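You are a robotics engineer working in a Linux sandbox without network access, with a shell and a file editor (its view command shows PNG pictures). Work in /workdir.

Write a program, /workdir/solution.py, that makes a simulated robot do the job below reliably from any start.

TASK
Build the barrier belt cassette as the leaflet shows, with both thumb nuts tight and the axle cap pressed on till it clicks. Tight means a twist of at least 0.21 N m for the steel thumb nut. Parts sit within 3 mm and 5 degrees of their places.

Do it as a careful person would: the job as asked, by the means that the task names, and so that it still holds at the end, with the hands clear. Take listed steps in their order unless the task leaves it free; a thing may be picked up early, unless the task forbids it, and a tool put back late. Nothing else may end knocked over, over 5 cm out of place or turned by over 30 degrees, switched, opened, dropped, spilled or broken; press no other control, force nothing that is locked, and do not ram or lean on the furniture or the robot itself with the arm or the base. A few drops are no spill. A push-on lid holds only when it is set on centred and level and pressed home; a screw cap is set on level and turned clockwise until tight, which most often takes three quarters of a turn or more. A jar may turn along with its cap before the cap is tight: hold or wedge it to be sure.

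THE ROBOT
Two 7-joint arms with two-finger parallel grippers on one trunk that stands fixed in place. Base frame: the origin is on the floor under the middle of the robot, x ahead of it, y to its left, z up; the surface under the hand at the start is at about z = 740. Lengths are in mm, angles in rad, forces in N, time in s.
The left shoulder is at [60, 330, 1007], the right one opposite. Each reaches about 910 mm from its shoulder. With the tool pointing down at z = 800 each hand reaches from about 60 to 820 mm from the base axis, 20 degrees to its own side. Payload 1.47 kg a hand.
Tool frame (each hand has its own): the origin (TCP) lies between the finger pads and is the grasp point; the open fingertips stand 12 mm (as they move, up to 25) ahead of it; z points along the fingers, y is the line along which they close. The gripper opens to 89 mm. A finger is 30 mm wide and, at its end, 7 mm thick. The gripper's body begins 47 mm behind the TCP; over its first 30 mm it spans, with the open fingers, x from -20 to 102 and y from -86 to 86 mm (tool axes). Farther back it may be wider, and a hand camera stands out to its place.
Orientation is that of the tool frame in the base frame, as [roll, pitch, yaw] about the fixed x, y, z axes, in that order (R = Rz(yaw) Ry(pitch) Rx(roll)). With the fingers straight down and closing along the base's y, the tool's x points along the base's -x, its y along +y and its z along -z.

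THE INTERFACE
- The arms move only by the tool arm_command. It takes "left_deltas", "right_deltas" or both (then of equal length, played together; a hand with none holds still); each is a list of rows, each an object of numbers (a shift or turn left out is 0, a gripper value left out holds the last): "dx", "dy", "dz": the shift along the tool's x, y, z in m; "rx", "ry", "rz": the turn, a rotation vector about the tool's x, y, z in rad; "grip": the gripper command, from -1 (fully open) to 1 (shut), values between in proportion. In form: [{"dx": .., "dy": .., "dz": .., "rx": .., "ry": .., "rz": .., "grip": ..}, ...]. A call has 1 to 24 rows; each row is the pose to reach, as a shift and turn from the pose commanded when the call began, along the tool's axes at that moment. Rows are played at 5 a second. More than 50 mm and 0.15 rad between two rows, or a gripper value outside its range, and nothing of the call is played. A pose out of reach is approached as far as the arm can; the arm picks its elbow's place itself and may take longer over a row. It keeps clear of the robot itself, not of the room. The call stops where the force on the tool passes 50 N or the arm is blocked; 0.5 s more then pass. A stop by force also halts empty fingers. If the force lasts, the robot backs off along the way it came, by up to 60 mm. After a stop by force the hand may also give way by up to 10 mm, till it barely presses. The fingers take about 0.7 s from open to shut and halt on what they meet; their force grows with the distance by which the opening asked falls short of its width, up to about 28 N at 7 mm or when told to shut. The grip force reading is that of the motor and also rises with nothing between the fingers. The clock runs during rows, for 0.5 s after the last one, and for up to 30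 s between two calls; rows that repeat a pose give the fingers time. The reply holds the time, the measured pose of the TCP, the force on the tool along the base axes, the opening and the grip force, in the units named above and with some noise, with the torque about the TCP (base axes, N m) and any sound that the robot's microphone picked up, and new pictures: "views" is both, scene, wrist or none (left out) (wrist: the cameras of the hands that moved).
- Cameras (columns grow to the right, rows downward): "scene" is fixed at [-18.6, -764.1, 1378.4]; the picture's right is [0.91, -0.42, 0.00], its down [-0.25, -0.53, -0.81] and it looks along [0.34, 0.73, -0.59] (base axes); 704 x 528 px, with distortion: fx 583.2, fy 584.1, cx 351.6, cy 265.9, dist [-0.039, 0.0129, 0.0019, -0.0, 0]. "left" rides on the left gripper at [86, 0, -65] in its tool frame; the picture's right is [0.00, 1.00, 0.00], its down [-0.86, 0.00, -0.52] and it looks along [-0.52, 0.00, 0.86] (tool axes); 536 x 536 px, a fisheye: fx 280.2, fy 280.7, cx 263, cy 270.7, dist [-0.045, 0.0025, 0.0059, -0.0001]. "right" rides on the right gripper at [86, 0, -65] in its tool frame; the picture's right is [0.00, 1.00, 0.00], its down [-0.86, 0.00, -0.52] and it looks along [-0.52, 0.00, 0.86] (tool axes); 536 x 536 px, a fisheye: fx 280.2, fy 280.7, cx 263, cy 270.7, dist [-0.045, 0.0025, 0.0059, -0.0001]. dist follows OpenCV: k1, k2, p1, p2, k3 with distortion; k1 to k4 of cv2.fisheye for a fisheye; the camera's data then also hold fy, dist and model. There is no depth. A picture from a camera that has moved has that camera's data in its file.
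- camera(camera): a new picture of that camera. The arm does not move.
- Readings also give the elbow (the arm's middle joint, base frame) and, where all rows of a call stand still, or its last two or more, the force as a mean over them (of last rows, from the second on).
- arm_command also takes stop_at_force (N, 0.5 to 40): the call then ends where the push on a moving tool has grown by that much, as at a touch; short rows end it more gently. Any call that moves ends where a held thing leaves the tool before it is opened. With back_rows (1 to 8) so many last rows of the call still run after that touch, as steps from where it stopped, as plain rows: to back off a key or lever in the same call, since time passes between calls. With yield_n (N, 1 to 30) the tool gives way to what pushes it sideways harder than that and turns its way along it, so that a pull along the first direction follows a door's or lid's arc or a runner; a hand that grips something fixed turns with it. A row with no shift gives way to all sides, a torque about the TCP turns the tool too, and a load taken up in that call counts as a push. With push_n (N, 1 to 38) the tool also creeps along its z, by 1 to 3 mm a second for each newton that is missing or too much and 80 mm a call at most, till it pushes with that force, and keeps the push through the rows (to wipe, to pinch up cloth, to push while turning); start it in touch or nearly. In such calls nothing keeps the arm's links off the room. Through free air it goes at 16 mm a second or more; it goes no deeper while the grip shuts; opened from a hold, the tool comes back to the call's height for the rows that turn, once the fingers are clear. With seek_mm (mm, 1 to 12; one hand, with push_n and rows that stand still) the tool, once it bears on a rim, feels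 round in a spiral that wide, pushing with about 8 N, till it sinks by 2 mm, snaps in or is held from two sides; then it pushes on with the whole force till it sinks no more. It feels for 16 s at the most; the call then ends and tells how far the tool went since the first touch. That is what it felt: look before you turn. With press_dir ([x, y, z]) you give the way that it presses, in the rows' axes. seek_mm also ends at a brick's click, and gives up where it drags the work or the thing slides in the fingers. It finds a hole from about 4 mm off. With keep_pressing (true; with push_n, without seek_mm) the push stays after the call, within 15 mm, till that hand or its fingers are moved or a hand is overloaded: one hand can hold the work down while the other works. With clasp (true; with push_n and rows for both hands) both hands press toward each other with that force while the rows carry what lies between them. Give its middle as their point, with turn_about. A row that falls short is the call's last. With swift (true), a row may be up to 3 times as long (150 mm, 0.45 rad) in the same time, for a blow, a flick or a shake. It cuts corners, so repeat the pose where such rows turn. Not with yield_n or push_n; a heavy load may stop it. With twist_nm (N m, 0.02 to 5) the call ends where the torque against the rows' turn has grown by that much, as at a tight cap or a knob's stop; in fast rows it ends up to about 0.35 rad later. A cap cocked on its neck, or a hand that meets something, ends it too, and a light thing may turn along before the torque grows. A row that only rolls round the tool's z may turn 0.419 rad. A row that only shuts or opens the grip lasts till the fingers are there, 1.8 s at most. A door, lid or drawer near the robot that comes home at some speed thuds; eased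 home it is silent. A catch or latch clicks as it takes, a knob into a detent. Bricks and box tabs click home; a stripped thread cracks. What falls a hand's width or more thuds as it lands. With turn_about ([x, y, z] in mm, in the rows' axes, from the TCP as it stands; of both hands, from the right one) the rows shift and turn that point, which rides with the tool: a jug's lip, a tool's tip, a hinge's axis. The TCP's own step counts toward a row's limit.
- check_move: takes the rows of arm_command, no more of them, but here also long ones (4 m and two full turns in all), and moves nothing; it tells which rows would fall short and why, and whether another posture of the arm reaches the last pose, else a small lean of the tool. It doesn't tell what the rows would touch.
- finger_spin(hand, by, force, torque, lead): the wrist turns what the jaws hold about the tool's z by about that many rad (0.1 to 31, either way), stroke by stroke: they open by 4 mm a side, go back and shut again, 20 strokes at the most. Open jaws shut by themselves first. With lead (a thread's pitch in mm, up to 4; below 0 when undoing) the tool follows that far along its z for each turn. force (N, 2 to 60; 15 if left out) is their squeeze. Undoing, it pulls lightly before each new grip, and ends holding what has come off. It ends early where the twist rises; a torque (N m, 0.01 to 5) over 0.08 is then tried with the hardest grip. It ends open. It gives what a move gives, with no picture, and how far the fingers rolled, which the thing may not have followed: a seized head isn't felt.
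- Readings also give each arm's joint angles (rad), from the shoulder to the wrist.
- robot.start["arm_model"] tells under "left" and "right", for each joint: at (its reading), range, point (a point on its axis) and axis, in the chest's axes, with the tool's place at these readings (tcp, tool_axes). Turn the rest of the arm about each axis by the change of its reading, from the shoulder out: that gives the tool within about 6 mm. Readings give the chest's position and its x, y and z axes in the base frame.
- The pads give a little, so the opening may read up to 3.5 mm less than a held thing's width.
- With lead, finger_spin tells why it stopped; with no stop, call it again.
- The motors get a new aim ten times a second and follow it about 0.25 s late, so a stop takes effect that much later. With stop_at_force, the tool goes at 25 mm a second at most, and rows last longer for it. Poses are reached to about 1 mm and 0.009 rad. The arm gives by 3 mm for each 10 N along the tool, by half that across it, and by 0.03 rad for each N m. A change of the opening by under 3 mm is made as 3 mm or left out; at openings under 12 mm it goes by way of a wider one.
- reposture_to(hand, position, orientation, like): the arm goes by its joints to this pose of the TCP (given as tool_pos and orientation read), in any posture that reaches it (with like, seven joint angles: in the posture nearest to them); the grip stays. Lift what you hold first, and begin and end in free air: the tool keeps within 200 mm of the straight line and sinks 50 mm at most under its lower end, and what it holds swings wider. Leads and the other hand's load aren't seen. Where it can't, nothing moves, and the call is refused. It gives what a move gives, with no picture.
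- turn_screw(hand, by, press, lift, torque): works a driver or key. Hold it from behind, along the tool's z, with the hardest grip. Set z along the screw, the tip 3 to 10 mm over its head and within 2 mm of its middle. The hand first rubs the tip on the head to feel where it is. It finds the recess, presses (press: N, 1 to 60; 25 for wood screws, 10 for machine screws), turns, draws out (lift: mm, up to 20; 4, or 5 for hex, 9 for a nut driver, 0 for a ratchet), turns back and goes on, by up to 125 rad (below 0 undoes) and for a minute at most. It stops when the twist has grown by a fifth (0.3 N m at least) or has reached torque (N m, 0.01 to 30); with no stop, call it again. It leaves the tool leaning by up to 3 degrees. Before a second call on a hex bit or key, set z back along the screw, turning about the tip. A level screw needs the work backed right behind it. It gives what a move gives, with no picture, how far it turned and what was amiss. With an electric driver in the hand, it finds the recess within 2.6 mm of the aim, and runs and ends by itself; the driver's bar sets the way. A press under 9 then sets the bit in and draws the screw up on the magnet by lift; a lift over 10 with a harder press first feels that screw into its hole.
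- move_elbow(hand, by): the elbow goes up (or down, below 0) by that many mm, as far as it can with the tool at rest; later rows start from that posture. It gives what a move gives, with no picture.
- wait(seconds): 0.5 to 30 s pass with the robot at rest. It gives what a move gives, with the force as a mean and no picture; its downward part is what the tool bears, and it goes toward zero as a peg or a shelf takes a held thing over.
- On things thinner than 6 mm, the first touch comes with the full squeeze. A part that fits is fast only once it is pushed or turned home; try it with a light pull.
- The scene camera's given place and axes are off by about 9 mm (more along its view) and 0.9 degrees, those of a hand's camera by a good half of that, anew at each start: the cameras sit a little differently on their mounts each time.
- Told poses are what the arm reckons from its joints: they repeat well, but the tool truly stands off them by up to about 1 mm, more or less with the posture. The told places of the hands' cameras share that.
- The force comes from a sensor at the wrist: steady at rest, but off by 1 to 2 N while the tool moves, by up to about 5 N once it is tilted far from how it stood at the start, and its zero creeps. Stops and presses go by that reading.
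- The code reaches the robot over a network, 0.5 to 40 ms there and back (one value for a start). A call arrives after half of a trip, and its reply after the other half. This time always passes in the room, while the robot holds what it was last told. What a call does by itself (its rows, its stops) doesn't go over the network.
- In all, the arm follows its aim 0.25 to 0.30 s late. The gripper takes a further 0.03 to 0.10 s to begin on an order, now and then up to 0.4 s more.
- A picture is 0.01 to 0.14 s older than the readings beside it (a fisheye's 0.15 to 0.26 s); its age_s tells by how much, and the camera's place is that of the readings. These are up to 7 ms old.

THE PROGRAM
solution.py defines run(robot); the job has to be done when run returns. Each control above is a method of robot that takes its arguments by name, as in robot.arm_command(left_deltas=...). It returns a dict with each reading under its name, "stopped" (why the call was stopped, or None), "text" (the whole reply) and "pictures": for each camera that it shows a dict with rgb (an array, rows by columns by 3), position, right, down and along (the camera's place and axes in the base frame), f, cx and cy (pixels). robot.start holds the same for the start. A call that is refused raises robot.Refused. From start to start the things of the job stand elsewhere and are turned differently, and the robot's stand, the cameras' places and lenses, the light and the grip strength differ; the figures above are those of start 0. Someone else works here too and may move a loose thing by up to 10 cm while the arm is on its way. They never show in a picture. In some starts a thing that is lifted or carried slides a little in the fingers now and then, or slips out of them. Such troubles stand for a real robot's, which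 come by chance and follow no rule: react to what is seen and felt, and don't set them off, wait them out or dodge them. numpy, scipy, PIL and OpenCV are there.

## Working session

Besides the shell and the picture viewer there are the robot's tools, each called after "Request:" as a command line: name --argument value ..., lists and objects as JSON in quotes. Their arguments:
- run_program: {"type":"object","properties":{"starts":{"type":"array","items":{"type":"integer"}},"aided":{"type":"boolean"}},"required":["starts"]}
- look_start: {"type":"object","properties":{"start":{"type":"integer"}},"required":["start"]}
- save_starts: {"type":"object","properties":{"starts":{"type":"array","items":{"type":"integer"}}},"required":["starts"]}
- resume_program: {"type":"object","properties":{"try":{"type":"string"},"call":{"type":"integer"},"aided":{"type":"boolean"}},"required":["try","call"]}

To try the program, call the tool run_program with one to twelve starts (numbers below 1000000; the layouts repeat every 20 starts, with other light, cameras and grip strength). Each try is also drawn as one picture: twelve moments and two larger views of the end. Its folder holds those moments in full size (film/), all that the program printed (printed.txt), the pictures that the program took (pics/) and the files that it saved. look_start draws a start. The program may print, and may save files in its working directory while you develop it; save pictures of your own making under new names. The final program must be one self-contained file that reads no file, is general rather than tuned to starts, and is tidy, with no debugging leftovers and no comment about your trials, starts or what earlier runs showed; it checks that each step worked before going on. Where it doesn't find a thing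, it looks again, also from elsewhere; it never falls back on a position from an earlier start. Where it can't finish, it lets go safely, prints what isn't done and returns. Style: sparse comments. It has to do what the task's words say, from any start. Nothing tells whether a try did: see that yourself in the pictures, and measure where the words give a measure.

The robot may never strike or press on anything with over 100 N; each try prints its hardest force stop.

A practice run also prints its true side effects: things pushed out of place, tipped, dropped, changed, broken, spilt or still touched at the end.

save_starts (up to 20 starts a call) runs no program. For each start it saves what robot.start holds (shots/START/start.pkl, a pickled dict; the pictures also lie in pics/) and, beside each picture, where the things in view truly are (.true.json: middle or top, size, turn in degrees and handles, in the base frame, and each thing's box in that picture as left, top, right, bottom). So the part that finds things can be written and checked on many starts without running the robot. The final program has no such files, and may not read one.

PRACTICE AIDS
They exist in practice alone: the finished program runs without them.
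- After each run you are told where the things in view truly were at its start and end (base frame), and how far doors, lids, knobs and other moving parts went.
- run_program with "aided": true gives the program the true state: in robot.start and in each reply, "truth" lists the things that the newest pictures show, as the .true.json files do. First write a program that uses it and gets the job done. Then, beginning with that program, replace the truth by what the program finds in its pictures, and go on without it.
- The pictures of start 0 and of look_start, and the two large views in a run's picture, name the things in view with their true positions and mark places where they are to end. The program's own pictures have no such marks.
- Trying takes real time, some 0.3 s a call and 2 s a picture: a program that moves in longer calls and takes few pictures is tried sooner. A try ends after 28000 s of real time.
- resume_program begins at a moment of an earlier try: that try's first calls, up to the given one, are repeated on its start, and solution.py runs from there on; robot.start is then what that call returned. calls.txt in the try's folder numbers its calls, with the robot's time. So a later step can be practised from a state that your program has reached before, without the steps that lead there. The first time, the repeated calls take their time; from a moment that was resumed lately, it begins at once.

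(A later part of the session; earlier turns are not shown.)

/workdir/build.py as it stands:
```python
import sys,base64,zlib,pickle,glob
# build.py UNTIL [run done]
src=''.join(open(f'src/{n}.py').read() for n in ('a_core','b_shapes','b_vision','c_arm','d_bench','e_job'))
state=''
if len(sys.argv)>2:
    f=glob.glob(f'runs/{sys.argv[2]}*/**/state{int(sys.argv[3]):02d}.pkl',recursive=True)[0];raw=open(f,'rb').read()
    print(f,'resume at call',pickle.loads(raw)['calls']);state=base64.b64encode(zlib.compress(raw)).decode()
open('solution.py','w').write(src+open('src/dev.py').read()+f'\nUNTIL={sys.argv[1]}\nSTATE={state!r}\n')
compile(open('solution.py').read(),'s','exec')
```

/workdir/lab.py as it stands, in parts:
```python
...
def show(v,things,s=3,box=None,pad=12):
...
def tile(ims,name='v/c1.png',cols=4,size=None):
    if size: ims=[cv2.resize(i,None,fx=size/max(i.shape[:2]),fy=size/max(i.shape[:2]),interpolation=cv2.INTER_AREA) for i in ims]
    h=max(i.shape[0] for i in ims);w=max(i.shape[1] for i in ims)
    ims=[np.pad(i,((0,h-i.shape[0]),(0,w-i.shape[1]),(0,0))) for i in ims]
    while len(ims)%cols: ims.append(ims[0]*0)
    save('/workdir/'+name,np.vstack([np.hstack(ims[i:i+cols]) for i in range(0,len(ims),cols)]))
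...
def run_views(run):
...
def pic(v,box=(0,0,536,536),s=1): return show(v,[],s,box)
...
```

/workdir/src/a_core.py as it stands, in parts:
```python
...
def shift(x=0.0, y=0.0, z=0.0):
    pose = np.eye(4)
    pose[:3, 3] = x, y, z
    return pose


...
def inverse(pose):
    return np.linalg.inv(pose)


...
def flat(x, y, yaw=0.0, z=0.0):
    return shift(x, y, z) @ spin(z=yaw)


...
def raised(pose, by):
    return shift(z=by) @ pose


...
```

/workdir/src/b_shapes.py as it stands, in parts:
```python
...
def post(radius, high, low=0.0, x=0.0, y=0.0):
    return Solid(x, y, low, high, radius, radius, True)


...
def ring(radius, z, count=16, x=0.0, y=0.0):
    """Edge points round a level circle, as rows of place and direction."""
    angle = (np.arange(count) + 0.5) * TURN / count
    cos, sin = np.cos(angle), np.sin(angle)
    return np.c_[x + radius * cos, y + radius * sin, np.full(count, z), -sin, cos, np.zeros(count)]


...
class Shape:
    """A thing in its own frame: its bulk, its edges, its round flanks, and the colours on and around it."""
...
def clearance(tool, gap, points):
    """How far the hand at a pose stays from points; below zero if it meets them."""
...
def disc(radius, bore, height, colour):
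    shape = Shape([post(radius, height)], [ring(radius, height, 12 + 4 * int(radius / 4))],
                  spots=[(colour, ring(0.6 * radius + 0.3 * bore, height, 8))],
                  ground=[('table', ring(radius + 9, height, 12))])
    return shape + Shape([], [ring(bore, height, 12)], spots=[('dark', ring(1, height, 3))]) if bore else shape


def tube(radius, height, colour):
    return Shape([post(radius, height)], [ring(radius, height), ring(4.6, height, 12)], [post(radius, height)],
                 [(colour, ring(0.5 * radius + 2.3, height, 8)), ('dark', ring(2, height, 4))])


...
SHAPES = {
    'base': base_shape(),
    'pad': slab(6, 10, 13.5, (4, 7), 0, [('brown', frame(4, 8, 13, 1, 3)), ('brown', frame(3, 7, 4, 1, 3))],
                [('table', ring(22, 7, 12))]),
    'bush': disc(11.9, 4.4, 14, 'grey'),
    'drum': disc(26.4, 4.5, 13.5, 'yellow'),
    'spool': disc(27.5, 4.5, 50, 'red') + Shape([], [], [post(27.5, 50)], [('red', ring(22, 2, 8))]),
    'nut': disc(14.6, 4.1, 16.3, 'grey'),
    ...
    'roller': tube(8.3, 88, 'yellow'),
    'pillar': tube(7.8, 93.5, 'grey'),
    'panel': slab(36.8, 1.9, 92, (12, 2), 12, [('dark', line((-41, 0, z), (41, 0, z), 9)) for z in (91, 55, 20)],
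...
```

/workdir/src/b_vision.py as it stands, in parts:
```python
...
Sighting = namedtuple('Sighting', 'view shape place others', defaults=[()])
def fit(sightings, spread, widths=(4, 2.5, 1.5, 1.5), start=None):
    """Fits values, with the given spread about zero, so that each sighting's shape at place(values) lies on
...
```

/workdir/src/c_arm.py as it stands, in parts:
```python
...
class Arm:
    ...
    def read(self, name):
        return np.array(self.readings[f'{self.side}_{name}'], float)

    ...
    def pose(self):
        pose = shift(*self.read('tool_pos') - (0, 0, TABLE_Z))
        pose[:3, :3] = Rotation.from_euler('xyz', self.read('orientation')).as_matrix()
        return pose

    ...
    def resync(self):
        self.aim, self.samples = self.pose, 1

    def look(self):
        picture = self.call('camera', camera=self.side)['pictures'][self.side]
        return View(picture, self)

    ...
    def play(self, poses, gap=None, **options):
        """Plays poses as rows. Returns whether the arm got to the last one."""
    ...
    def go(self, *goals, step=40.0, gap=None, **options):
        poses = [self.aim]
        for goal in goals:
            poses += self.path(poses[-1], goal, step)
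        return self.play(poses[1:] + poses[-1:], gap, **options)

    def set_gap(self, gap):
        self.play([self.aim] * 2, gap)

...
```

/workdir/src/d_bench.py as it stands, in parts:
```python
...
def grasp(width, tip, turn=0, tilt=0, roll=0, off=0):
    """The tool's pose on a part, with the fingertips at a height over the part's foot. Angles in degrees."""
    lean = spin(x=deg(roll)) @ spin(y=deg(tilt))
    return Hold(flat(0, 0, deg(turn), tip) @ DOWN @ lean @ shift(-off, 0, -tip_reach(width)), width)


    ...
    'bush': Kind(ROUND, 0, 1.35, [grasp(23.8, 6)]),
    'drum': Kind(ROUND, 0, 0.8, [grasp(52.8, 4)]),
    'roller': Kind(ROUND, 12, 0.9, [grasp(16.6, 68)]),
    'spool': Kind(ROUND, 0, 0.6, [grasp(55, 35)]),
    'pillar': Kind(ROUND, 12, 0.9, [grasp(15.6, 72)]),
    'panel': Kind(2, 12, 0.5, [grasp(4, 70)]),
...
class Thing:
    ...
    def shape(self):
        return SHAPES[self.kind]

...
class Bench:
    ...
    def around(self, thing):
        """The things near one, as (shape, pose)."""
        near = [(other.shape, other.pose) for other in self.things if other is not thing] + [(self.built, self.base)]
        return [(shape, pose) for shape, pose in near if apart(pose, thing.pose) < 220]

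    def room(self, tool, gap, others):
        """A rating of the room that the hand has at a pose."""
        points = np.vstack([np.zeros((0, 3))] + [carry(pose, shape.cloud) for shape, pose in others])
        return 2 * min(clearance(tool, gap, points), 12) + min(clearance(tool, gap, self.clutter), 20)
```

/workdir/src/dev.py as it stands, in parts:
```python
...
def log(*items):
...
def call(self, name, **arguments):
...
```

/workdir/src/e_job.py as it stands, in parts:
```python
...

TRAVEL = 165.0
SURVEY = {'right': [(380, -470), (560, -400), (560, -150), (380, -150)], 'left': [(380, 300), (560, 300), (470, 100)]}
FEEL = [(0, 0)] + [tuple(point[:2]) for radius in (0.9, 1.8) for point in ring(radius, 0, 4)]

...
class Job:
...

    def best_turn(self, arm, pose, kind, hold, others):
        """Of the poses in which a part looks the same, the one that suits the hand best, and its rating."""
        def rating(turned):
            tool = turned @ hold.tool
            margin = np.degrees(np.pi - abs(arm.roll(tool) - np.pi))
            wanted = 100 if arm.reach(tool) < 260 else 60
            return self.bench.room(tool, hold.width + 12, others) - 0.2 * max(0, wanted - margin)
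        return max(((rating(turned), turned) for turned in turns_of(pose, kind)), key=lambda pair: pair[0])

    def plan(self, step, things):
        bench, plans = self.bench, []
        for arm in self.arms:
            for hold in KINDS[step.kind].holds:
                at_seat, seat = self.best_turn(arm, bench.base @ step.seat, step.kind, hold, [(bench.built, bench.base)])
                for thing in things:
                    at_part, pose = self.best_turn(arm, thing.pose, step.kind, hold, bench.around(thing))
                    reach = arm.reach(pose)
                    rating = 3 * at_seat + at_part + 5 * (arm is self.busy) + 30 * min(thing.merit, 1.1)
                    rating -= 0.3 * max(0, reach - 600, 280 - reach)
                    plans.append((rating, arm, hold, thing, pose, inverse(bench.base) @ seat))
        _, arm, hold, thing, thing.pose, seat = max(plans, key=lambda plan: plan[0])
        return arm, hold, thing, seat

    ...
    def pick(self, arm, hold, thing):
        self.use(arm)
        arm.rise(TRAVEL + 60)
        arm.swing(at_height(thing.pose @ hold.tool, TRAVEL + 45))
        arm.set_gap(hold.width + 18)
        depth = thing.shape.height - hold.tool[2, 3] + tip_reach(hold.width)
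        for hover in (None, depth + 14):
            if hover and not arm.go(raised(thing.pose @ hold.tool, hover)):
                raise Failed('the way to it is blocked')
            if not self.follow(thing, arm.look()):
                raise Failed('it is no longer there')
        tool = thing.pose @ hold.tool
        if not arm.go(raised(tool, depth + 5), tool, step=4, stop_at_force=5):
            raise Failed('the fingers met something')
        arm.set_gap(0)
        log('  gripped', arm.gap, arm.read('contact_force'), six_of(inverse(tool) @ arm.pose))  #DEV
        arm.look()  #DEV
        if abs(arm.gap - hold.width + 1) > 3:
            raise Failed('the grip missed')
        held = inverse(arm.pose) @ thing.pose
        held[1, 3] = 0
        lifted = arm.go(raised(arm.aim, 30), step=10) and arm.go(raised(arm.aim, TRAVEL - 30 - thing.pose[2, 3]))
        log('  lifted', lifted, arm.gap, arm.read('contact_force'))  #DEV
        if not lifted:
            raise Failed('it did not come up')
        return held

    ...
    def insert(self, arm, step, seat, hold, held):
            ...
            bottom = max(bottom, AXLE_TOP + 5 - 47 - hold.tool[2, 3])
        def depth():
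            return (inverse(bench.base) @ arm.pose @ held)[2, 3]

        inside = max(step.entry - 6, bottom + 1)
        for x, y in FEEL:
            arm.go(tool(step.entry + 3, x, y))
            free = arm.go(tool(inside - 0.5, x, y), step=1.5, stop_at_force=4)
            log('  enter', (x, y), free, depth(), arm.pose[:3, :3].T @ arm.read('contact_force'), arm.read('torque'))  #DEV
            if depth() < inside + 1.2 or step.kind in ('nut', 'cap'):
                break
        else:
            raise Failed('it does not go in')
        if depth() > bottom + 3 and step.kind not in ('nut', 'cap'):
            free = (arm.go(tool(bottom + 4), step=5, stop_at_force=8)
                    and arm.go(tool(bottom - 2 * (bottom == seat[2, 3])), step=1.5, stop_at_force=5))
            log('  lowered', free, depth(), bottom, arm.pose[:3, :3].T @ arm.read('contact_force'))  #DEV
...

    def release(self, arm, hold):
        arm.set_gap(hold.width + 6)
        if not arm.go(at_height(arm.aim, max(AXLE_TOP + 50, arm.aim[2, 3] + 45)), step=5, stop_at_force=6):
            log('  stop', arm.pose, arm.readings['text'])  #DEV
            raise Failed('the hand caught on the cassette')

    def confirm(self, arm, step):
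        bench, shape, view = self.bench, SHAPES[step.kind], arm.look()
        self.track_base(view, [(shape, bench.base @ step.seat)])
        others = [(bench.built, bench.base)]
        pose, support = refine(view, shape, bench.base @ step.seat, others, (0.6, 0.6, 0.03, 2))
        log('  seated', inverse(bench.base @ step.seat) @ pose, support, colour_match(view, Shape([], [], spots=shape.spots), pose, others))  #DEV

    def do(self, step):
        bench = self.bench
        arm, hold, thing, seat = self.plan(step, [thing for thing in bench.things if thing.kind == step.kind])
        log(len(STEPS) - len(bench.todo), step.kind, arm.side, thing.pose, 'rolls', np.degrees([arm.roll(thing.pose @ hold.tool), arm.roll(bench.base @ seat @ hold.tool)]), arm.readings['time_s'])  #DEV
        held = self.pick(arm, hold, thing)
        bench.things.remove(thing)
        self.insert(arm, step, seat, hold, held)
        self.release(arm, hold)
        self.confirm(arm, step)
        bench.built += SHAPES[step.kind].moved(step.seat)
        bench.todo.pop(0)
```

```bash
cd /workdir && cat runs/011_start0/log.txt | cut -c1-170 | grep -v -E "near|lifted|~~|\^\^|File"
```

```text
[69] 1 pad right (465.2 -428.8 0.0 @-72.4) rolls [ 87.75 192.39] 115.70
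[73]   follow (463.7 -429.3 -0.0 @-71.7) 0.79 1.00
[75]   follow (463.1 -428.6 -0.1 @-70.7) 0.77 1.00
[77]   gripped 23.20 [-0.2 -0.1  0.3] [-0.32 -0.38 -0.91  0.   -0.   -0.01]
[82]   held [ 0.37  0.43  0.44 -0.07 -0.13  2.22] [0.57]
[82]   base (386.1 30.9 -0.0 @91.2) 0.80
[87]   held [ 0.02 -0.03  0.01  0.01 -0.03  0.05] [0.25]
[87]   base (385.5 30.5 0.2 @91.2) 0.72
[89]   enter (0, 0) False 14.40 [ 0.31 -0.36 -0.36] [-0.03 -0.04  0.  ]
[91]   enter (np.float64(0.6363961030678928), np.float64(0.6363961030678927)) False 14.00 [ 0.18 -0.24  0.23] [-0.05 -0.06 -0.01]
[96]   base (385.9 31.1 0.1 @91.3) 0.80
[96]   seated (0.2 -1.1 -1.7 @0.2) 0.68 1.00
[96] 2 bush right (515.4 62.2 0.0 @120.0) rolls [ 79.27 103.33] 154.70
[100]   follow (516.3 63.2 -0.0 @120.0) 1.00 1.00
[102]   follow (515.6 62.4 -0.0 @120.0) 0.94 1.00
[104]   gripped 23.90 [-0.4  0.1 -0.1] [ 0.1   0.55 -0.18  0.   -0.   -0.  ]
[109]   held [-0.26  0.21 -0.   -0.01  0.02 -0.  ] [0.71]
[109]   base (385.6 31.3 -0.1 @91.3) 0.75
[111]   held [-0.24 -0.01  0.    0.01 -0.03  0.  ] [0.71]
[111]   base (385.2 31.2 -0.3 @91.4) 0.72
[113]   enter (0, 0) True 131.53 [-0.01 -0.22  0.2 ] [-0.05 -0.01  0.  ]
[115]   lowered True 65.73 65.08 [-0.09 -0.18  0.1 ]
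[119]   base (385.0 30.8 -0.3 @91.3) 0.76
[119]   seated (-0.0 -0.2 -0.5 @-0.0) 0.96 0.00
[119] 3 drum right (518.3 -84.3 0.0 @-15.0) rolls [316.81  73.33] 184.90
[123]   follow (519.3 -83.0 -0.1 @-15.0) 1.00 1.00
[125]   follow (518.5 -82.5 0.3 @-15.0) 0.71 1.00
[127]   gripped 54.00 [0.  0.6 0. ] [ 0.11 -0.25 -0.12 -0.   -0.   -0.  ]
[133]   held [ 0.32  0.41 -0.62 -0.05 -0.56 -0.  ] [0.74]
[133]   base (385.4 31.2 -0.2 @91.3) 0.73
[135]   held [ 0.04 -0.02  0.12 -0.   -0.12 -0.  ] [0.61]
[135]   base (385.0 31.0 -0.4 @91.2) 0.74
[137]   enter (0, 0) True 130.84 [-0.47  0.18  0.8 ] [-0.04 -0.07  0.  ]
[139]   lowered True 69.34 69.82 [-0.16 -0.33  0.5 ]
[143]   base (385.2 31.3 0.2 @91.2) 0.74
[143]   seated (0.3 -0.3 -0.0 @0.0) 0.90 0.00
[143] 4 roller right (251.9 201.9 12.0 @0.0) rolls [289.84 211.41] 223.20
[147]   follow (251.2 203.5 12.0 @0.0) 0.88 1.00
[149]   follow (250.5 202.5 12.1 @0.0) 0.90 1.00
[151]   gripped 16.40 [0.2 0.5 0.8] [ 0.1   0.   -0.2   0.    0.01  0.  ]
[156]   held [-0.26  0.55  0.06 -0.18 -0.05 -0.  ] [0.65]
[156]   base (385.7 31.5 -0.4 @91.2) 0.77
[158]   held [-0.47  0.11  0.28  0.02 -0.23  0.  ] [0.75]
[158]   base (386.2 31.3 -0.5 @91.4) 0.75
[160]   enter (0, 0) True 89.03 [ 0.46 -0.21  0.2 ] [-0.1   0.02  0.  ]
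[162]   lowered False 12.03 12.00 [ 0.22 -0.36 -0.2 ]
[166]   base (385.9 31.0 -0.5 @91.3) 0.76
[166]   seated (-0.1 -0.5 0.4 @-0.0) 0.92 0.80
[166] 5 roller right (307.7 179.4 12.0 @0.0) rolls [295.93  63.3 ] 258.00
[170]   follow (306.9 180.9 12.0 @0.0) 0.73 1.00
[172]   follow (305.9 180.4 12.0 @0.0) 0.73 1.00
[174]   gripped 16.40 [-0.1  0.4  0. ] [-0.03 -0.02  0.1  -0.    0.    0.  ]
[180]   held [-0.62  0.12 -0.2  -0.02  0.13  0.  ] [0.78]
[180]   base (385.6 30.8 -0.2 @91.3) 0.75
[182]   held [-0.05  0.01  0.09 -0.06  0.21  0.  ] [0.72]
[182]   base (385.1 30.7 0.2 @91.3) 0.77
[184]   enter (0, 0) True 88.85 [-0.28  0.23 -0.  ] [-0.04 -0.04 -0.01]
[185]   lowered False 31.85 12.00 [-0.47  0.17 -1.1 ]
[185] Traceback (most recent call last):
    job.do(job.bench.todo[0])
    self.insert(arm, step, seat, hold, held)
    raise Failed('it does not go in')
<run_path>.Failed: it does not go in
```

```bash
cd /workdir && python3 - <<'E'
s=open('src/d_bench.py').read()
s=s.replace("grasp(16.6, 68)","grasp(16.6, 74)").replace("grasp(15.6, 72)","grasp(15.6, 76)").replace("grasp(52.8, 4)","grasp(54, 4)")
s=s.replace('''    def room(self, tool, gap, others):''','''    def room(self, tool, gaps, others):''')
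s=s.replace("return 2 * min(clearance(tool, gap, points), 12) + min(clearance(tool, gap, self.clutter), 20)","return (2 * min(12, *(clearance(tool, gap, points) for gap in gaps))\n                + min(20, clearance(tool, max(gaps), self.clutter)))")
open('src/d_bench.py','w').write(s)
s=open('src/e_job.py').read()
s=s.replace("self.bench.room(tool, hold.width + 12, others)","self.bench.room(tool, (hold.width, hold.width + play), others)")
s=s.replace("def best_turn(self, arm, pose, kind, hold, others):","def best_turn(self, arm, pose, kind, hold, play, others):")
s=s.replace("step.kind, hold, [(bench.built, bench.base)])","step.kind, hold, LET_GO, [(bench.built, bench.base)])").replace("step.kind, hold, bench.around(thing))","step.kind, hold, OPEN, bench.around(thing))")
s=s.replace("hold.width + 18","hold.width + OPEN").replace("hold.width + 6","hold.width + LET_GO").replace("TRAVEL = 165.0\n","TRAVEL = 165.0\nOPEN, LET_GO = 18.0, 6.0\n")
s=s.replace("spots=shape.spots)","spots=shape.spots[:1])").replace("log('  enter', (x, y)","log('  enter', x, y")
open('src/e_job.py','w').write(s)
E
python3 build.py 16 011 5
```

```text
runs/011_start0/state05.pkl resume at call 166
```

Request:
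resume_program --try "011_start0" --call 166

```text
start 0: the program ran to its end; ended at 437 s after 128 calls; force stops 0; side effects: none; picture: runs/012_start0/film.png
truly, at the start (base frame, mm): cassette base middle [385.0, 31.0, 809.0], turned 91.0 degrees; nylon bush middle [538.0, -150.0, 747.0], turned 128.0 degrees; nylon bush middle [516.0, 63.0, 747.0], turned 29.0 degrees; spring drum middle [519.0, -84.0, 747.0], turned 174.0 degrees; red belt spool middle [249.0, -76.0, 765.0], turned -55.0 degrees; brake pad middle [316.0, -426.0, 747.0], turned 177.0 degrees; brake pad middle [464.0, -430.0, 747.0], turned -71.0 degrees; corner pillar middle [293.0, 305.0, 799.0], turned -112.0 degrees; corner pillar middle [272.0, 254.0, 799.0], turned -112.0 degrees; corner pillar middle [348.0, 282.0, 799.0], turned -112.0 degrees; corner pillar middle [328.0, 231.0, 799.0], turned -112.0 degrees; belt roller middle [252.0, 203.0, 796.0], turned -112.0 degrees; belt roller middle [307.0, 180.0, 796.0], turned -112.0 degrees; wall panel middle [437.0, -256.0, 798.0], turned 1.0 degrees; wall panel middle [437.0, -306.0, 798.0], turned 1.0 degrees; wall panel middle [438.0, -356.0, 798.0], turned 1.0 degrees
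truly, at the end (base frame, mm): cassette base middle [385.0, 31.0, 809.0], turned 91.0 degrees; nylon bush middle [385.0, 31.0, 837.0], turned 99.0 degrees; spring drum middle [385.0, 31.0, 773.0], turned -51.0 degrees; red belt spool middle [386.0, 31.0, 805.0], turned -8.0 degrees; brake pad middle [385.0, 55.0, 759.0], turned 91.0 degrees; brake pad middle [386.0, 6.0, 759.0], turned 93.0 degrees; corner pillar middle [293.0, 305.0, 799.0], turned -112.0 degrees; corner pillar middle [272.0, 254.0, 799.0], turned -112.0 degrees; corner pillar middle [336.0, 78.0, 799.0], turned -82.0 degrees; corner pillar middle [435.0, -18.0, 799.0], turned -66.0 degrees; belt roller middle [437.0, 42.0, 796.0], turned 146.0 degrees; belt roller middle [437.0, 20.0, 796.0], turned 159.0 degrees; wall panel middle [437.0, -256.0, 798.0], turned 1.0 degrees; wall panel middle [437.0, -306.0, 798.0], turned 1.0 degrees; wall panel middle [438.0, -356.0, 798.0], turned 1.0 degrees; cassette lid middle [478.0, 216.0, 750.0], turned 103.0 degrees
FAILED
```

```bash
cd /workdir; cat runs/012_start0/log.txt | cut -c1-170 | grep -v -E "near|lifted|~~|\^\^|File"
```

```text
[166] 5 roller right (307.7 179.4 12.0 @0.0) rolls [295.93 228.3 ] 258.00
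[170]   follow (306.7 181.0 12.0 @0.0) 0.81 1.00
[172]   follow (306.8 180.8 12.0 @0.0) 0.92 1.00
[174]   gripped 16.40 [-0.3  0.6  0.1] [-0.11  0.35 -0.2  -0.01  0.   -0.  ]
[179]   held [-0.55  0.02  0.09  0.01 -0.3   0.  ] [0.72]
[179]   base (385.7 31.2 0.0 @91.2) 0.79
[181]   held [-0.02 -0.12  0.59  0.08 -0.05  0.  ] [0.74]
[181]   base (386.1 32.1 -0.5 @90.7) 0.76
[183]   enter 0 0 True 89.73 [0.8  0.   0.41] [-0.12  0.   -0.01]
[185]   lowered False 11.93 12.00 [-0.3  -0.5   0.09]
[189]   base (385.5 31.3 -0.5 @91.2) 0.74
[189]   seated (-0.0 -0.3 0.3 @-0.0) 0.97 1.00
[189] 6 spool right (249.9 -77.1 0.0 @120.0) rolls [ 66.9  118.27] 289.20
[193]   follow (249.5 -76.4 -0.2 @120.0) 0.65 0.75
[195]   follow (249.3 -74.9 -0.6 @120.0) 0.58 0.67
[197]   gripped 55.60 [ 0.3  0.4 -0.1] [ 0.46 -0.19 -0.2   0.    0.    0.  ]
[202]   held [-1.09  1.07  1.16 -0.22  0.84 -0.  ] [0.59]
[202]   base (385.5 30.3 -0.6 @91.0) 0.75
[204]   held [ 0.11 -0.06  0.24  0.05  0.33 -0.  ] [0.68]
[204]   base (385.7 31.3 -0.5 @90.9) 0.74
[206]   enter 0 0 False 133.48 [-0.55 -0.16  0.41] [-0.15  0.   -0.01]
[208]   enter 0.64 0.64 False 133.58 [-0.41  0.    0.11] [-0.15 -0.01 -0.02]
[210]   enter -0.64 0.64 True 130.98 [-0.5  -0.39  0.51] [-0.1  -0.04  0.  ]
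[212]   lowered False 40.29 39.50 [-3.7   1.25  0.19]
[216]   base (385.7 31.0 -0.5 @91.1) 0.71
[216]   seated (-0.3 0.7 -2.2 @0.0) 0.73 1.00
[216] 7 bush right (539.3 -149.8 0.0 @-30.0) rolls [309.39 253.2 ] 328.10
[220]   follow (538.4 -149.0 -0.0 @-30.0) 1.00 1.00
[222]   follow (538.8 -149.4 -0.0 @-30.0) 0.97 1.00
[224]   gripped 23.90 [0.  0.4 0.4] [ 0.73 -0.34  0.32  0.    0.   -0.  ]
[229]   held [-0.4   0.81  0.09 -0.07  0.3  -0.  ] [0.61]
[229]   base (385.5 31.8 0.2 @91.3) 0.73
[231]   held [-0.   -0.03  0.38  0.    0.22  0.  ] [0.64]
[231]   base (386.0 31.5 0.2 @91.2) 0.69
[233]   enter 0 0 True 131.62 [ 0.34  0.21 -0.  ] [-0.07  0.01 -0.01]
[235]   lowered True 89.52 89.50 [-0.36 -0.21 -3.  ]
[239]   base (385.7 31.8 -0.0 @91.3) 0.70
[239]   seated (0.6 -0.0 0.2 @-0.0) 0.88 1.00
[239] 8 pillar left (349.0 281.2 12.0 @60.0) rolls [ 69.58 133.5 ] 358.50
[244]   follow (348.8 281.0 12.0 @60.0) 0.83 1.00
[246]   follow (348.9 281.2 11.9 @60.0) 0.88 1.00
[248]   gripped 15.30 [0.3 0.2 0. ] [ 0.1  -0.25 -0.11  0.   -0.   -0.01]
[253]   held [-0.07 -0.25  0.05  0.   -0.11  0.  ] [0.58]
[253]   base (385.5 30.2 -0.2 @90.8) 0.71
[255]   held [-0.01 -0.13  0.05 -0.08 -0.04 -0.  ] [0.58]
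[255]   base (385.5 30.4 0.6 @90.8) 0.73
[257]   enter 0 0 True 107.39 [-0.29 -0.5   0.6 ] [-0.06  0.07  0.  ]
[259]   lowered True 11.09 12.00 [-0.91  0.77 -2.91]
[263]   base (385.6 30.4 -0.1 @90.8) 0.76
[263]   seated (-0.2 -0.1 -1.6 @0.0) 0.71 1.00
[263] 9 pillar left (328.1 230.5 12.0 @45.0) rolls [ 65.36 133.61] 393.10
[267]   follow (328.4 229.9 12.0 @45.0) 0.83 1.00
[269]   follow (328.1 230.5 11.9 @45.0) 0.81 1.00
[271]   gripped 15.50 [ 0.1 -0.2 -0.1] [ 0.26 -0.12 -0.21 -0.    0.    0.  ]
[276]   held [-0.22 -0.44  0.06  0.16 -0.06  0.  ] [0.5]
[276]   base (386.0 29.4 0.1 @90.7) 0.72
[278]   held [ 0.32 -0.27  0.3   0.03 -0.04  0.  ] [0.36]
[278]   base (385.3 29.9 -0.3 @90.8) 0.67
[280]   enter 0 0 True 107.04 [ 0.1 -0.3  0.2] [0.02 0.04 0.  ]
[282]   lowered True 12.04 12.00 [-1.4   0.91 -3.9 ]
[286]   base (385.7 30.1 -0.1 @90.6) 0.75
[286]   seated (-0.1 0.1 0.3 @-0.0) 0.77 1.00
[286] 10 pillar right (272.5 252.9 12.0 @-0.0) rolls [290.02 223.05] 424.40
[293]   follow (271.5 254.5 11.9 @-0.0) 0.58 1.00
[294] Traceback (most recent call last):
    job.do(job.bench.todo[0])
    held = self.pick(arm, hold, thing)
    raise Failed('the way to it is blocked')
<run_path>.Failed: the way to it is blocked
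```

```bash
cd /workdir && tail -7 runs/012_start0/trace.txt | cut -c1-160; python3 - <<'E'
from lab import *
V=run_views('012')
print(list(V))
S=SHAPES['spool']
tile([show(V[193],[(S,flat(249.5,-76.4))],5,pad=25),show(V[195],[(S,flat(249.3,-74.9))],3,pad=25),pic(V[204],(118,160,418,460),2.5),pic(V[216],(118,160,418,460),2.5)],cols=2,size=700)
E
```

```text
287 left arm_command t426.1 [434.1 -18.3 259.7] gap 21.6 F [ 0.7  0.2 -0.1] T [-0.02  0.11 -0.01] [ 0.76  0.12 -0.01  1.8   0.01  1.22 -0.82]
288 left reposture_to t428.6 [310.5 329.7 380.2] gap 21.6 F [ 0.4  0.2 -0.1] T [-0.02  0.05 -0.01] [ 0.   -0.74 -0.    2.22 -0.    1.66  0.  ]
290 right arm_command t434.7 [272.5 225.6 219.3] gap 30.0 F [-0.1  0.5 -0.1] T [-0.08 -0.01 -0.01] [ 0.69  0.52  0.68  1.48 -0.33  1.26 -1.61]
291 right arm_command t435.5 [272.1 243.6 213. ] gap 30.0 F [ 0.1  0.8 -0.3] T [-0.13  0.02  0.  ] [ 0.74  0.59  0.67  1.4  -0.37  1.28 -1.67]
292 right arm_command t436.4 [271.4 243.2 213.8] gap 34.0 F [ 0.1  0.5 -0.4] T [-0.08  0.01 -0.01] [ 0.73  0.59  0.67  1.4  -0.37  1.29 -1.67]
293 right camera t436.4 [271.4 243.2 213.8] gap 34.0 F [ 0.1  0.5 -0.4] T [-0.08  0.01 -0.01] [ 0.73  0.59  0.67  1.4  -0.37  1.29 -1.67]
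294 right arm_command t437.3 [271.9 244.3 209.7] gap 34.0 F [ 0.2  0.4 -0.5] T [-0.06  0.02  0.  ] [ 0.74  0.59  0.67  1.4  -0.38  1.28 -1.67]
[170, 172, 175, 179, 181, 186, 189, 193, 195, 198, 202, 204, 213, 216, 220, 222, 225, 229, 231, 236, 239, 244, 246, 249, 253, 255, 260, 263, 267, 269, 272, 276, 278, 283, 286, 293]
```

View /workdir/v/c1.png

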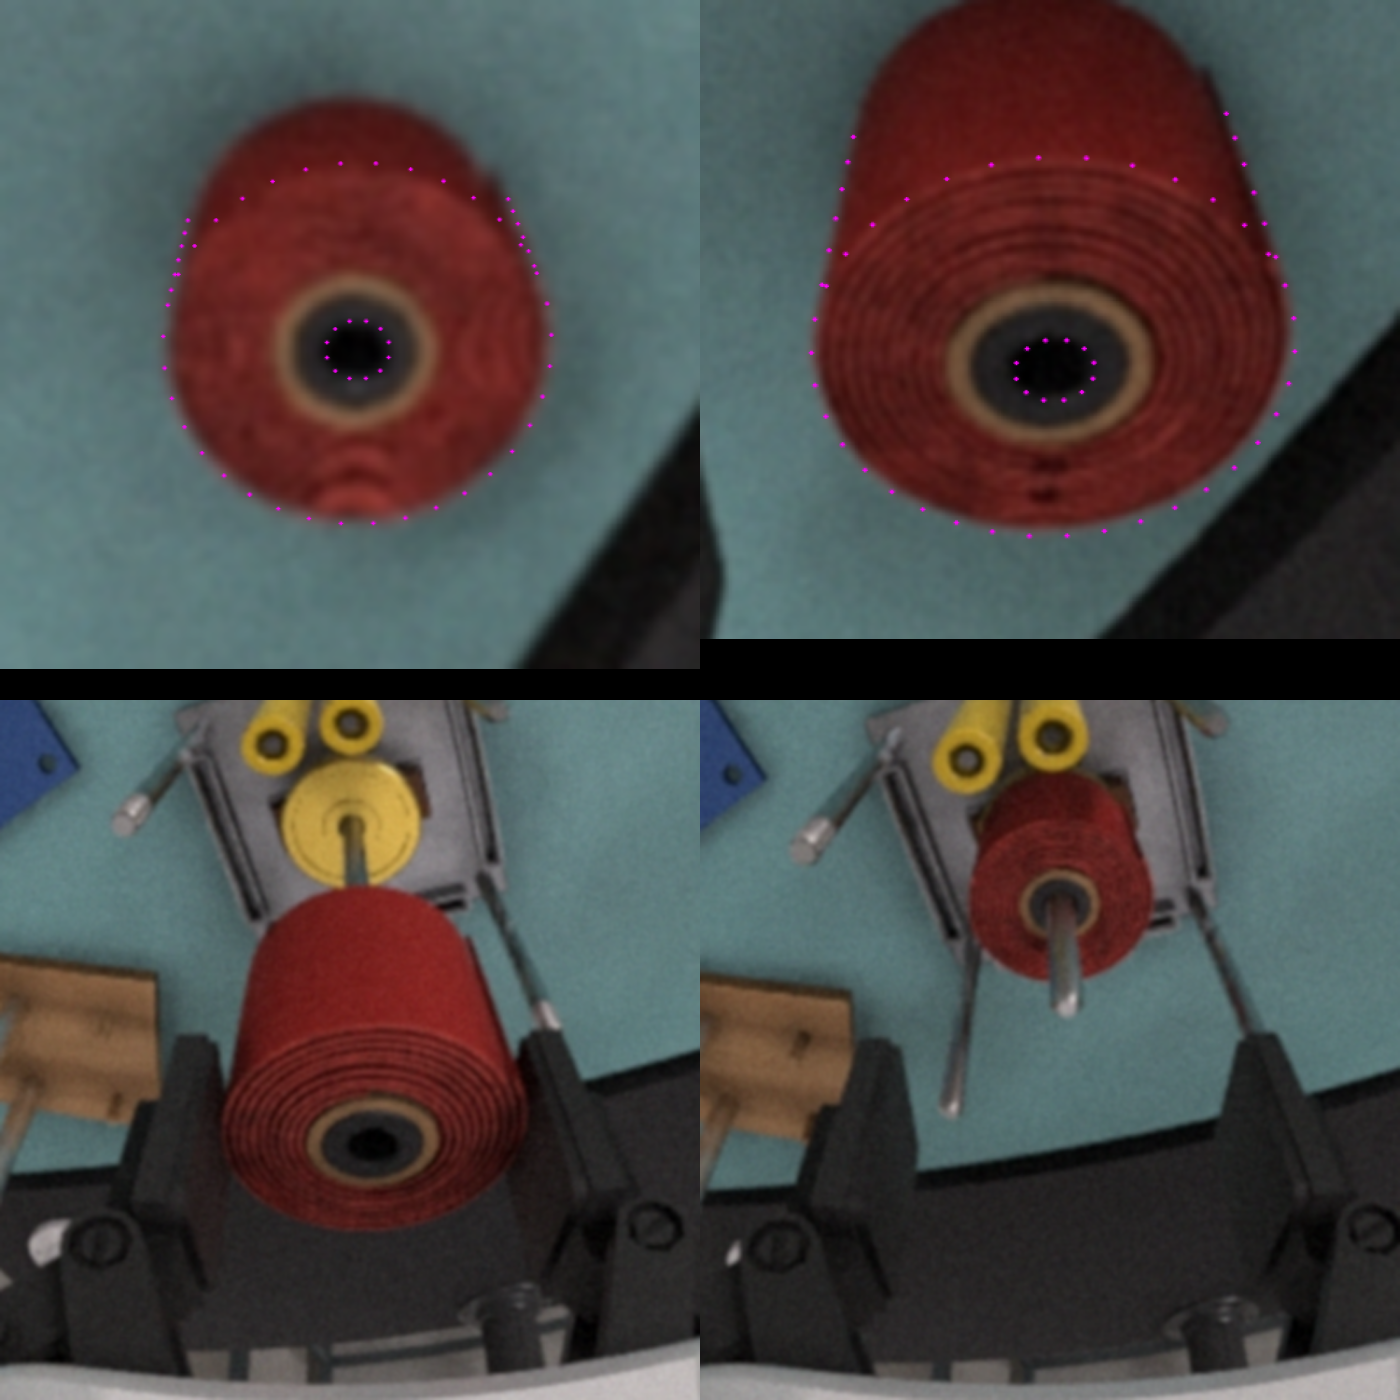

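```bash
cd /workdir && cat >> lab.py <<'E'
def ringfit(vs,x,y,r,z,solid):
    sh=Shape([solid],[ring(r,z,24)])
    pl=lambda v: shift(x+v[0],y+v[1],v[2])@np.diag([1+v[3]/r,1+v[3]/r,1,1])
    val,sup=fit([Sighting(v,sh,pl) for v in vs],(2,2,2,1),(2,1.5,1.5,1.5))
    print('   r %.2f z %.2f at %.2f %.2f'%(r+val[3],z+val[2],x+val[0],y+val[1]),sup)
E
python3 - <<'E'
from lab import *
V={**run_views('011'),**run_views('012')}
for name,cs,x,y,h,R,rs in (('spool',(193,195,198),249.5,-76,50,27,(27,11.3,9.1,4.5)),('bush',(220,222,225),538.6,-149.3,14,11.9,(11.9,4.4)),('bush',(100,102),516,62.8,14,11.9,(11.9,4.4)),('drum',(123,125),519,-83,13.5,26.4,(26.4,4.5)),
   ('roller',(170,172),306.8,180.9,100,8.3,(8.3,4.6)),('pillar',(244,246),348.9,281.1,105.5,7.8,(7.8,4.6)),('pillar',(267,269),328.2,230.3,105.5,7.8,(7.8,4.6))):
    print(name)
    for r in rs: ringfit([V[c] for c in cs[:2]],x,y,r,h,post(R-1,h-1))
tile([pic(V[c],(168,250,368,450),3) for c in (104+1,128,175,249)]+[pic(V[c],(168,200,368,400),3) for c in (111,135,181,255)],cols=4,size=400)
E
```

```text
spool
   r 26.59 z 50.55 at 250.23 -75.97 [0.92 0.88]
   r 11.40 z 50.71 at 250.24 -75.52 [0.92 0.96]
   r 8.89 z 51.20 at 250.48 -75.78 [0.83 1.  ]
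   r 4.20 z 51.03 at 250.29 -76.06 [0.88 0.83]
bush
   r 11.70 z 15.18 at 538.06 -148.96 [1. 1.]
   r 4.39 z 14.79 at 538.04 -149.09 [1. 1.]
bush
   r 11.84 z 13.44 at 515.44 62.78 [0.75 0.96]
   r 4.41 z 13.20 at 515.45 62.88 [0.75 1.  ]
drum
   r 26.71 z 12.78 at 519.21 -82.73 [1.   0.75]
   r 4.80 z 13.20 at 519.32 -82.86 [1.   0.96]
roller
   r 8.28 z 100.26 at 306.60 180.93 [1.   0.83]
   r 4.34 z 100.09 at 306.50 180.97 [1.   0.96]
pillar
   r 7.54 z 105.64 at 348.94 281.02 [1.   0.96]
   r 4.42 z 105.65 at 348.74 280.90 [1. 1.]
pillar
   r 7.69 z 105.53 at 328.14 230.41 [0.71 0.92]
   r 4.43 z 105.88 at 327.94 229.99 [0.96 0.96]
```

View /workdir/v/c1.png

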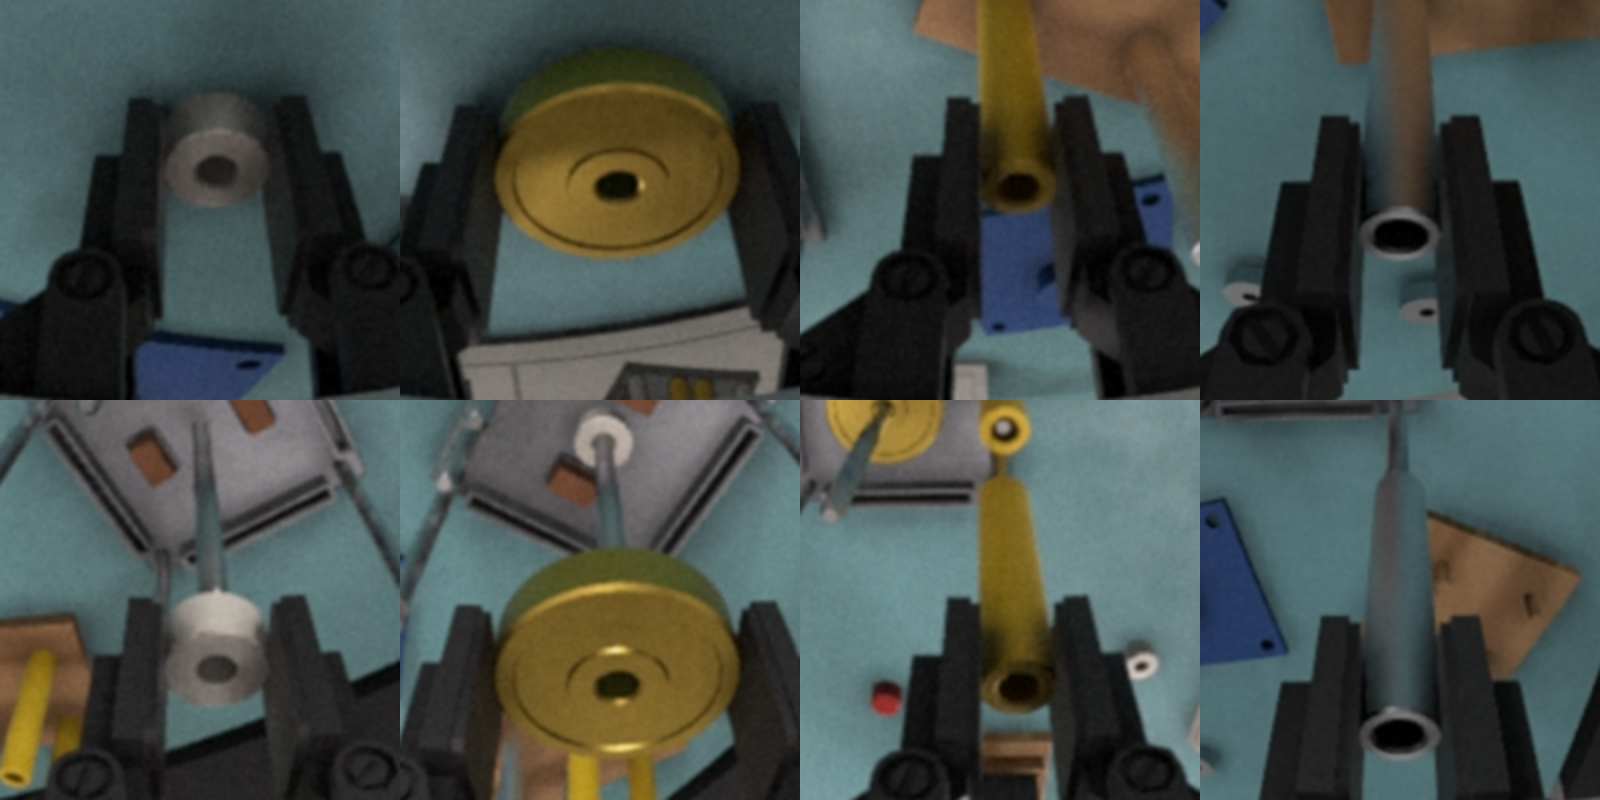

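```bash
cd /workdir && python3 - <<'E'
s=open('src/b_shapes.py').read()
s=s.replace("""'spool': disc(27.5, 4.5, 50, 'red') + Shape([], [], [post(27.5, 50)], [('red', ring(22, 2, 8))]),""",
"""'spool': disc(26.9, 4.3, 50.3, 'red') + Shape([], [ring(11.4, 50.3), ring(9, 50.3)],
                                                  spots=[('red', ring(22, 2, 8))]),""")
s=s.replace("disc(26.4, 4.5, 13.5","disc(26.7, 4.7, 13.5").replace("ring(4.6, height, 12)","ring(4.45, height, 12)").replace("tube(7.8, 93.5","tube(7.7, 93.5")
open('src/b_shapes.py','w').write(s)
s=open('src/d_bench.py').read()
s=s.replace("grasp(55, 35)","grasp(55.5, 35)")
open('src/d_bench.py','w').write(s)
s=open('src/e_job.py').read()
s=s.replace("rating -= 0.3 * max(0, reach - 600, 280 - reach)","rating -= 0.3 * max(0, reach - 620, 240 - reach) + 0.3 * max(0, -arm.sign * pose[1, 3] - 20)")
s=s.replace("""        self.release(arm, hold)
        self.confirm""","""        if step.kind == 'nut':
            self.tighten(arm, step, held)
        if step.kind == 'cap':
            self.press(arm, step, hold)
        self.release(arm, hold)
        self.confirm""")
s=s.replace("""    def release(self""","""    def tighten(self, arm, step, held):
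        for _ in range(4):
            reply = arm.call('finger_spin', hand=arm.side, by=31, force=15, torque=0.26, lead=1.25)
            arm.resync()
            log('  spun', inverse(self.bench.base) @ arm.pose @ held, arm.gap, arm.read('contact_force'), list(reply))  #DEV
            arm.look()  #DEV
            if 'twist' in reply['text']:
                break

    def press(self, arm, step, hold):
        arm.set_gap(hold.width + LET_GO)
        arm.go(raised(arm.aim, 25))
        arm.look()  #DEV
        arm.set_gap(0)
        arm.go(raised(arm.aim, -25), step=2, stop_at_force=4)
        log('  touch', arm.pose)  #DEV
        arm.play([arm.aim] * 12, push_n=38)
        log('  pressed', arm.pose, arm.read('contact_force'))  #DEV
        arm.go(raised(arm.aim, 25))

    def release(self""")
open('src/e_job.py','w').write(s)
E
python3 build.py 19 012 10
```

```text
runs/012_start0/state10.pkl resume at call 286
```

Request:
resume_program --try "012_start0" --call 286

```text
start 0: the program ran to its end; ended at 1061 s after 243 calls; force stops 0; side effects: none; picture: runs/013_start0/film.png
truly, at the start (base frame, mm): cassette base middle [385.0, 31.0, 809.0], turned 91.0 degrees; nylon bush middle [538.0, -150.0, 747.0], turned 128.0 degrees; nylon bush middle [516.0, 63.0, 747.0], turned 29.0 degrees; spring drum middle [519.0, -84.0, 747.0], turned 174.0 degrees; red belt spool middle [249.0, -76.0, 765.0], turned -55.0 degrees; brake pad middle [316.0, -426.0, 747.0], turned 177.0 degrees; brake pad middle [464.0, -430.0, 747.0], turned -71.0 degrees; corner pillar middle [293.0, 305.0, 799.0], turned -112.0 degrees; corner pillar middle [272.0, 254.0, 799.0], turned -112.0 degrees; corner pillar middle [348.0, 282.0, 799.0], turned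 -112.0 degrees; corner pillar middle [328.0, 231.0, 799.0], turned -112.0 degrees; belt roller middle [252.0, 203.0, 796.0], turned -112.0 degrees; belt roller middle [307.0, 180.0, 796.0], turned -112.0 degrees; wall panel middle [437.0, -256.0, 798.0], turned 1.0 degrees; wall panel middle [437.0, -306.0, 798.0], turned 1.0 degrees; wall panel middle [438.0, -356.0, 798.0], turned 1.0 degrees
truly, at the end (base frame, mm): cassette base middle [386.0, 31.0, 809.0], turned 91.0 degrees; red belt spool middle [386.0, 31.0, 805.0], turned -8.0 degrees; corner pillar middle [337.0, -19.0, 799.0], turned -22.0 degrees; corner pillar middle [336.0, 79.0, 799.0], turned -82.0 degrees; corner pillar middle [435.0, -18.0, 799.0], turned -66.0 degrees; wall panel middle [332.0, 30.0, 798.0], turned 91.0 degrees; wall panel middle [386.0, -22.0, 798.0], turned 1.0 degrees; cassette lid middle [386.0, 31.0, 855.0], turned 91.0 degrees; steel thumb nut middle [337.0, -19.0, 859.0], turned -72.0 degrees; steel thumb nut middle [434.0, 81.0, 859.0], turned -37.0 degrees; axle cap middle [386.0, 31.0, 874.0], turned -173.0 degrees; pillar board middle [300.0, 242.0, 756.0], turned -112.0 degrees; leaflet middle [695.0, -39.0, 873.0], turned -90.0 degrees; panel stand middle [437.0, -306.0, 753.0], turned -89.0 degrees
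```

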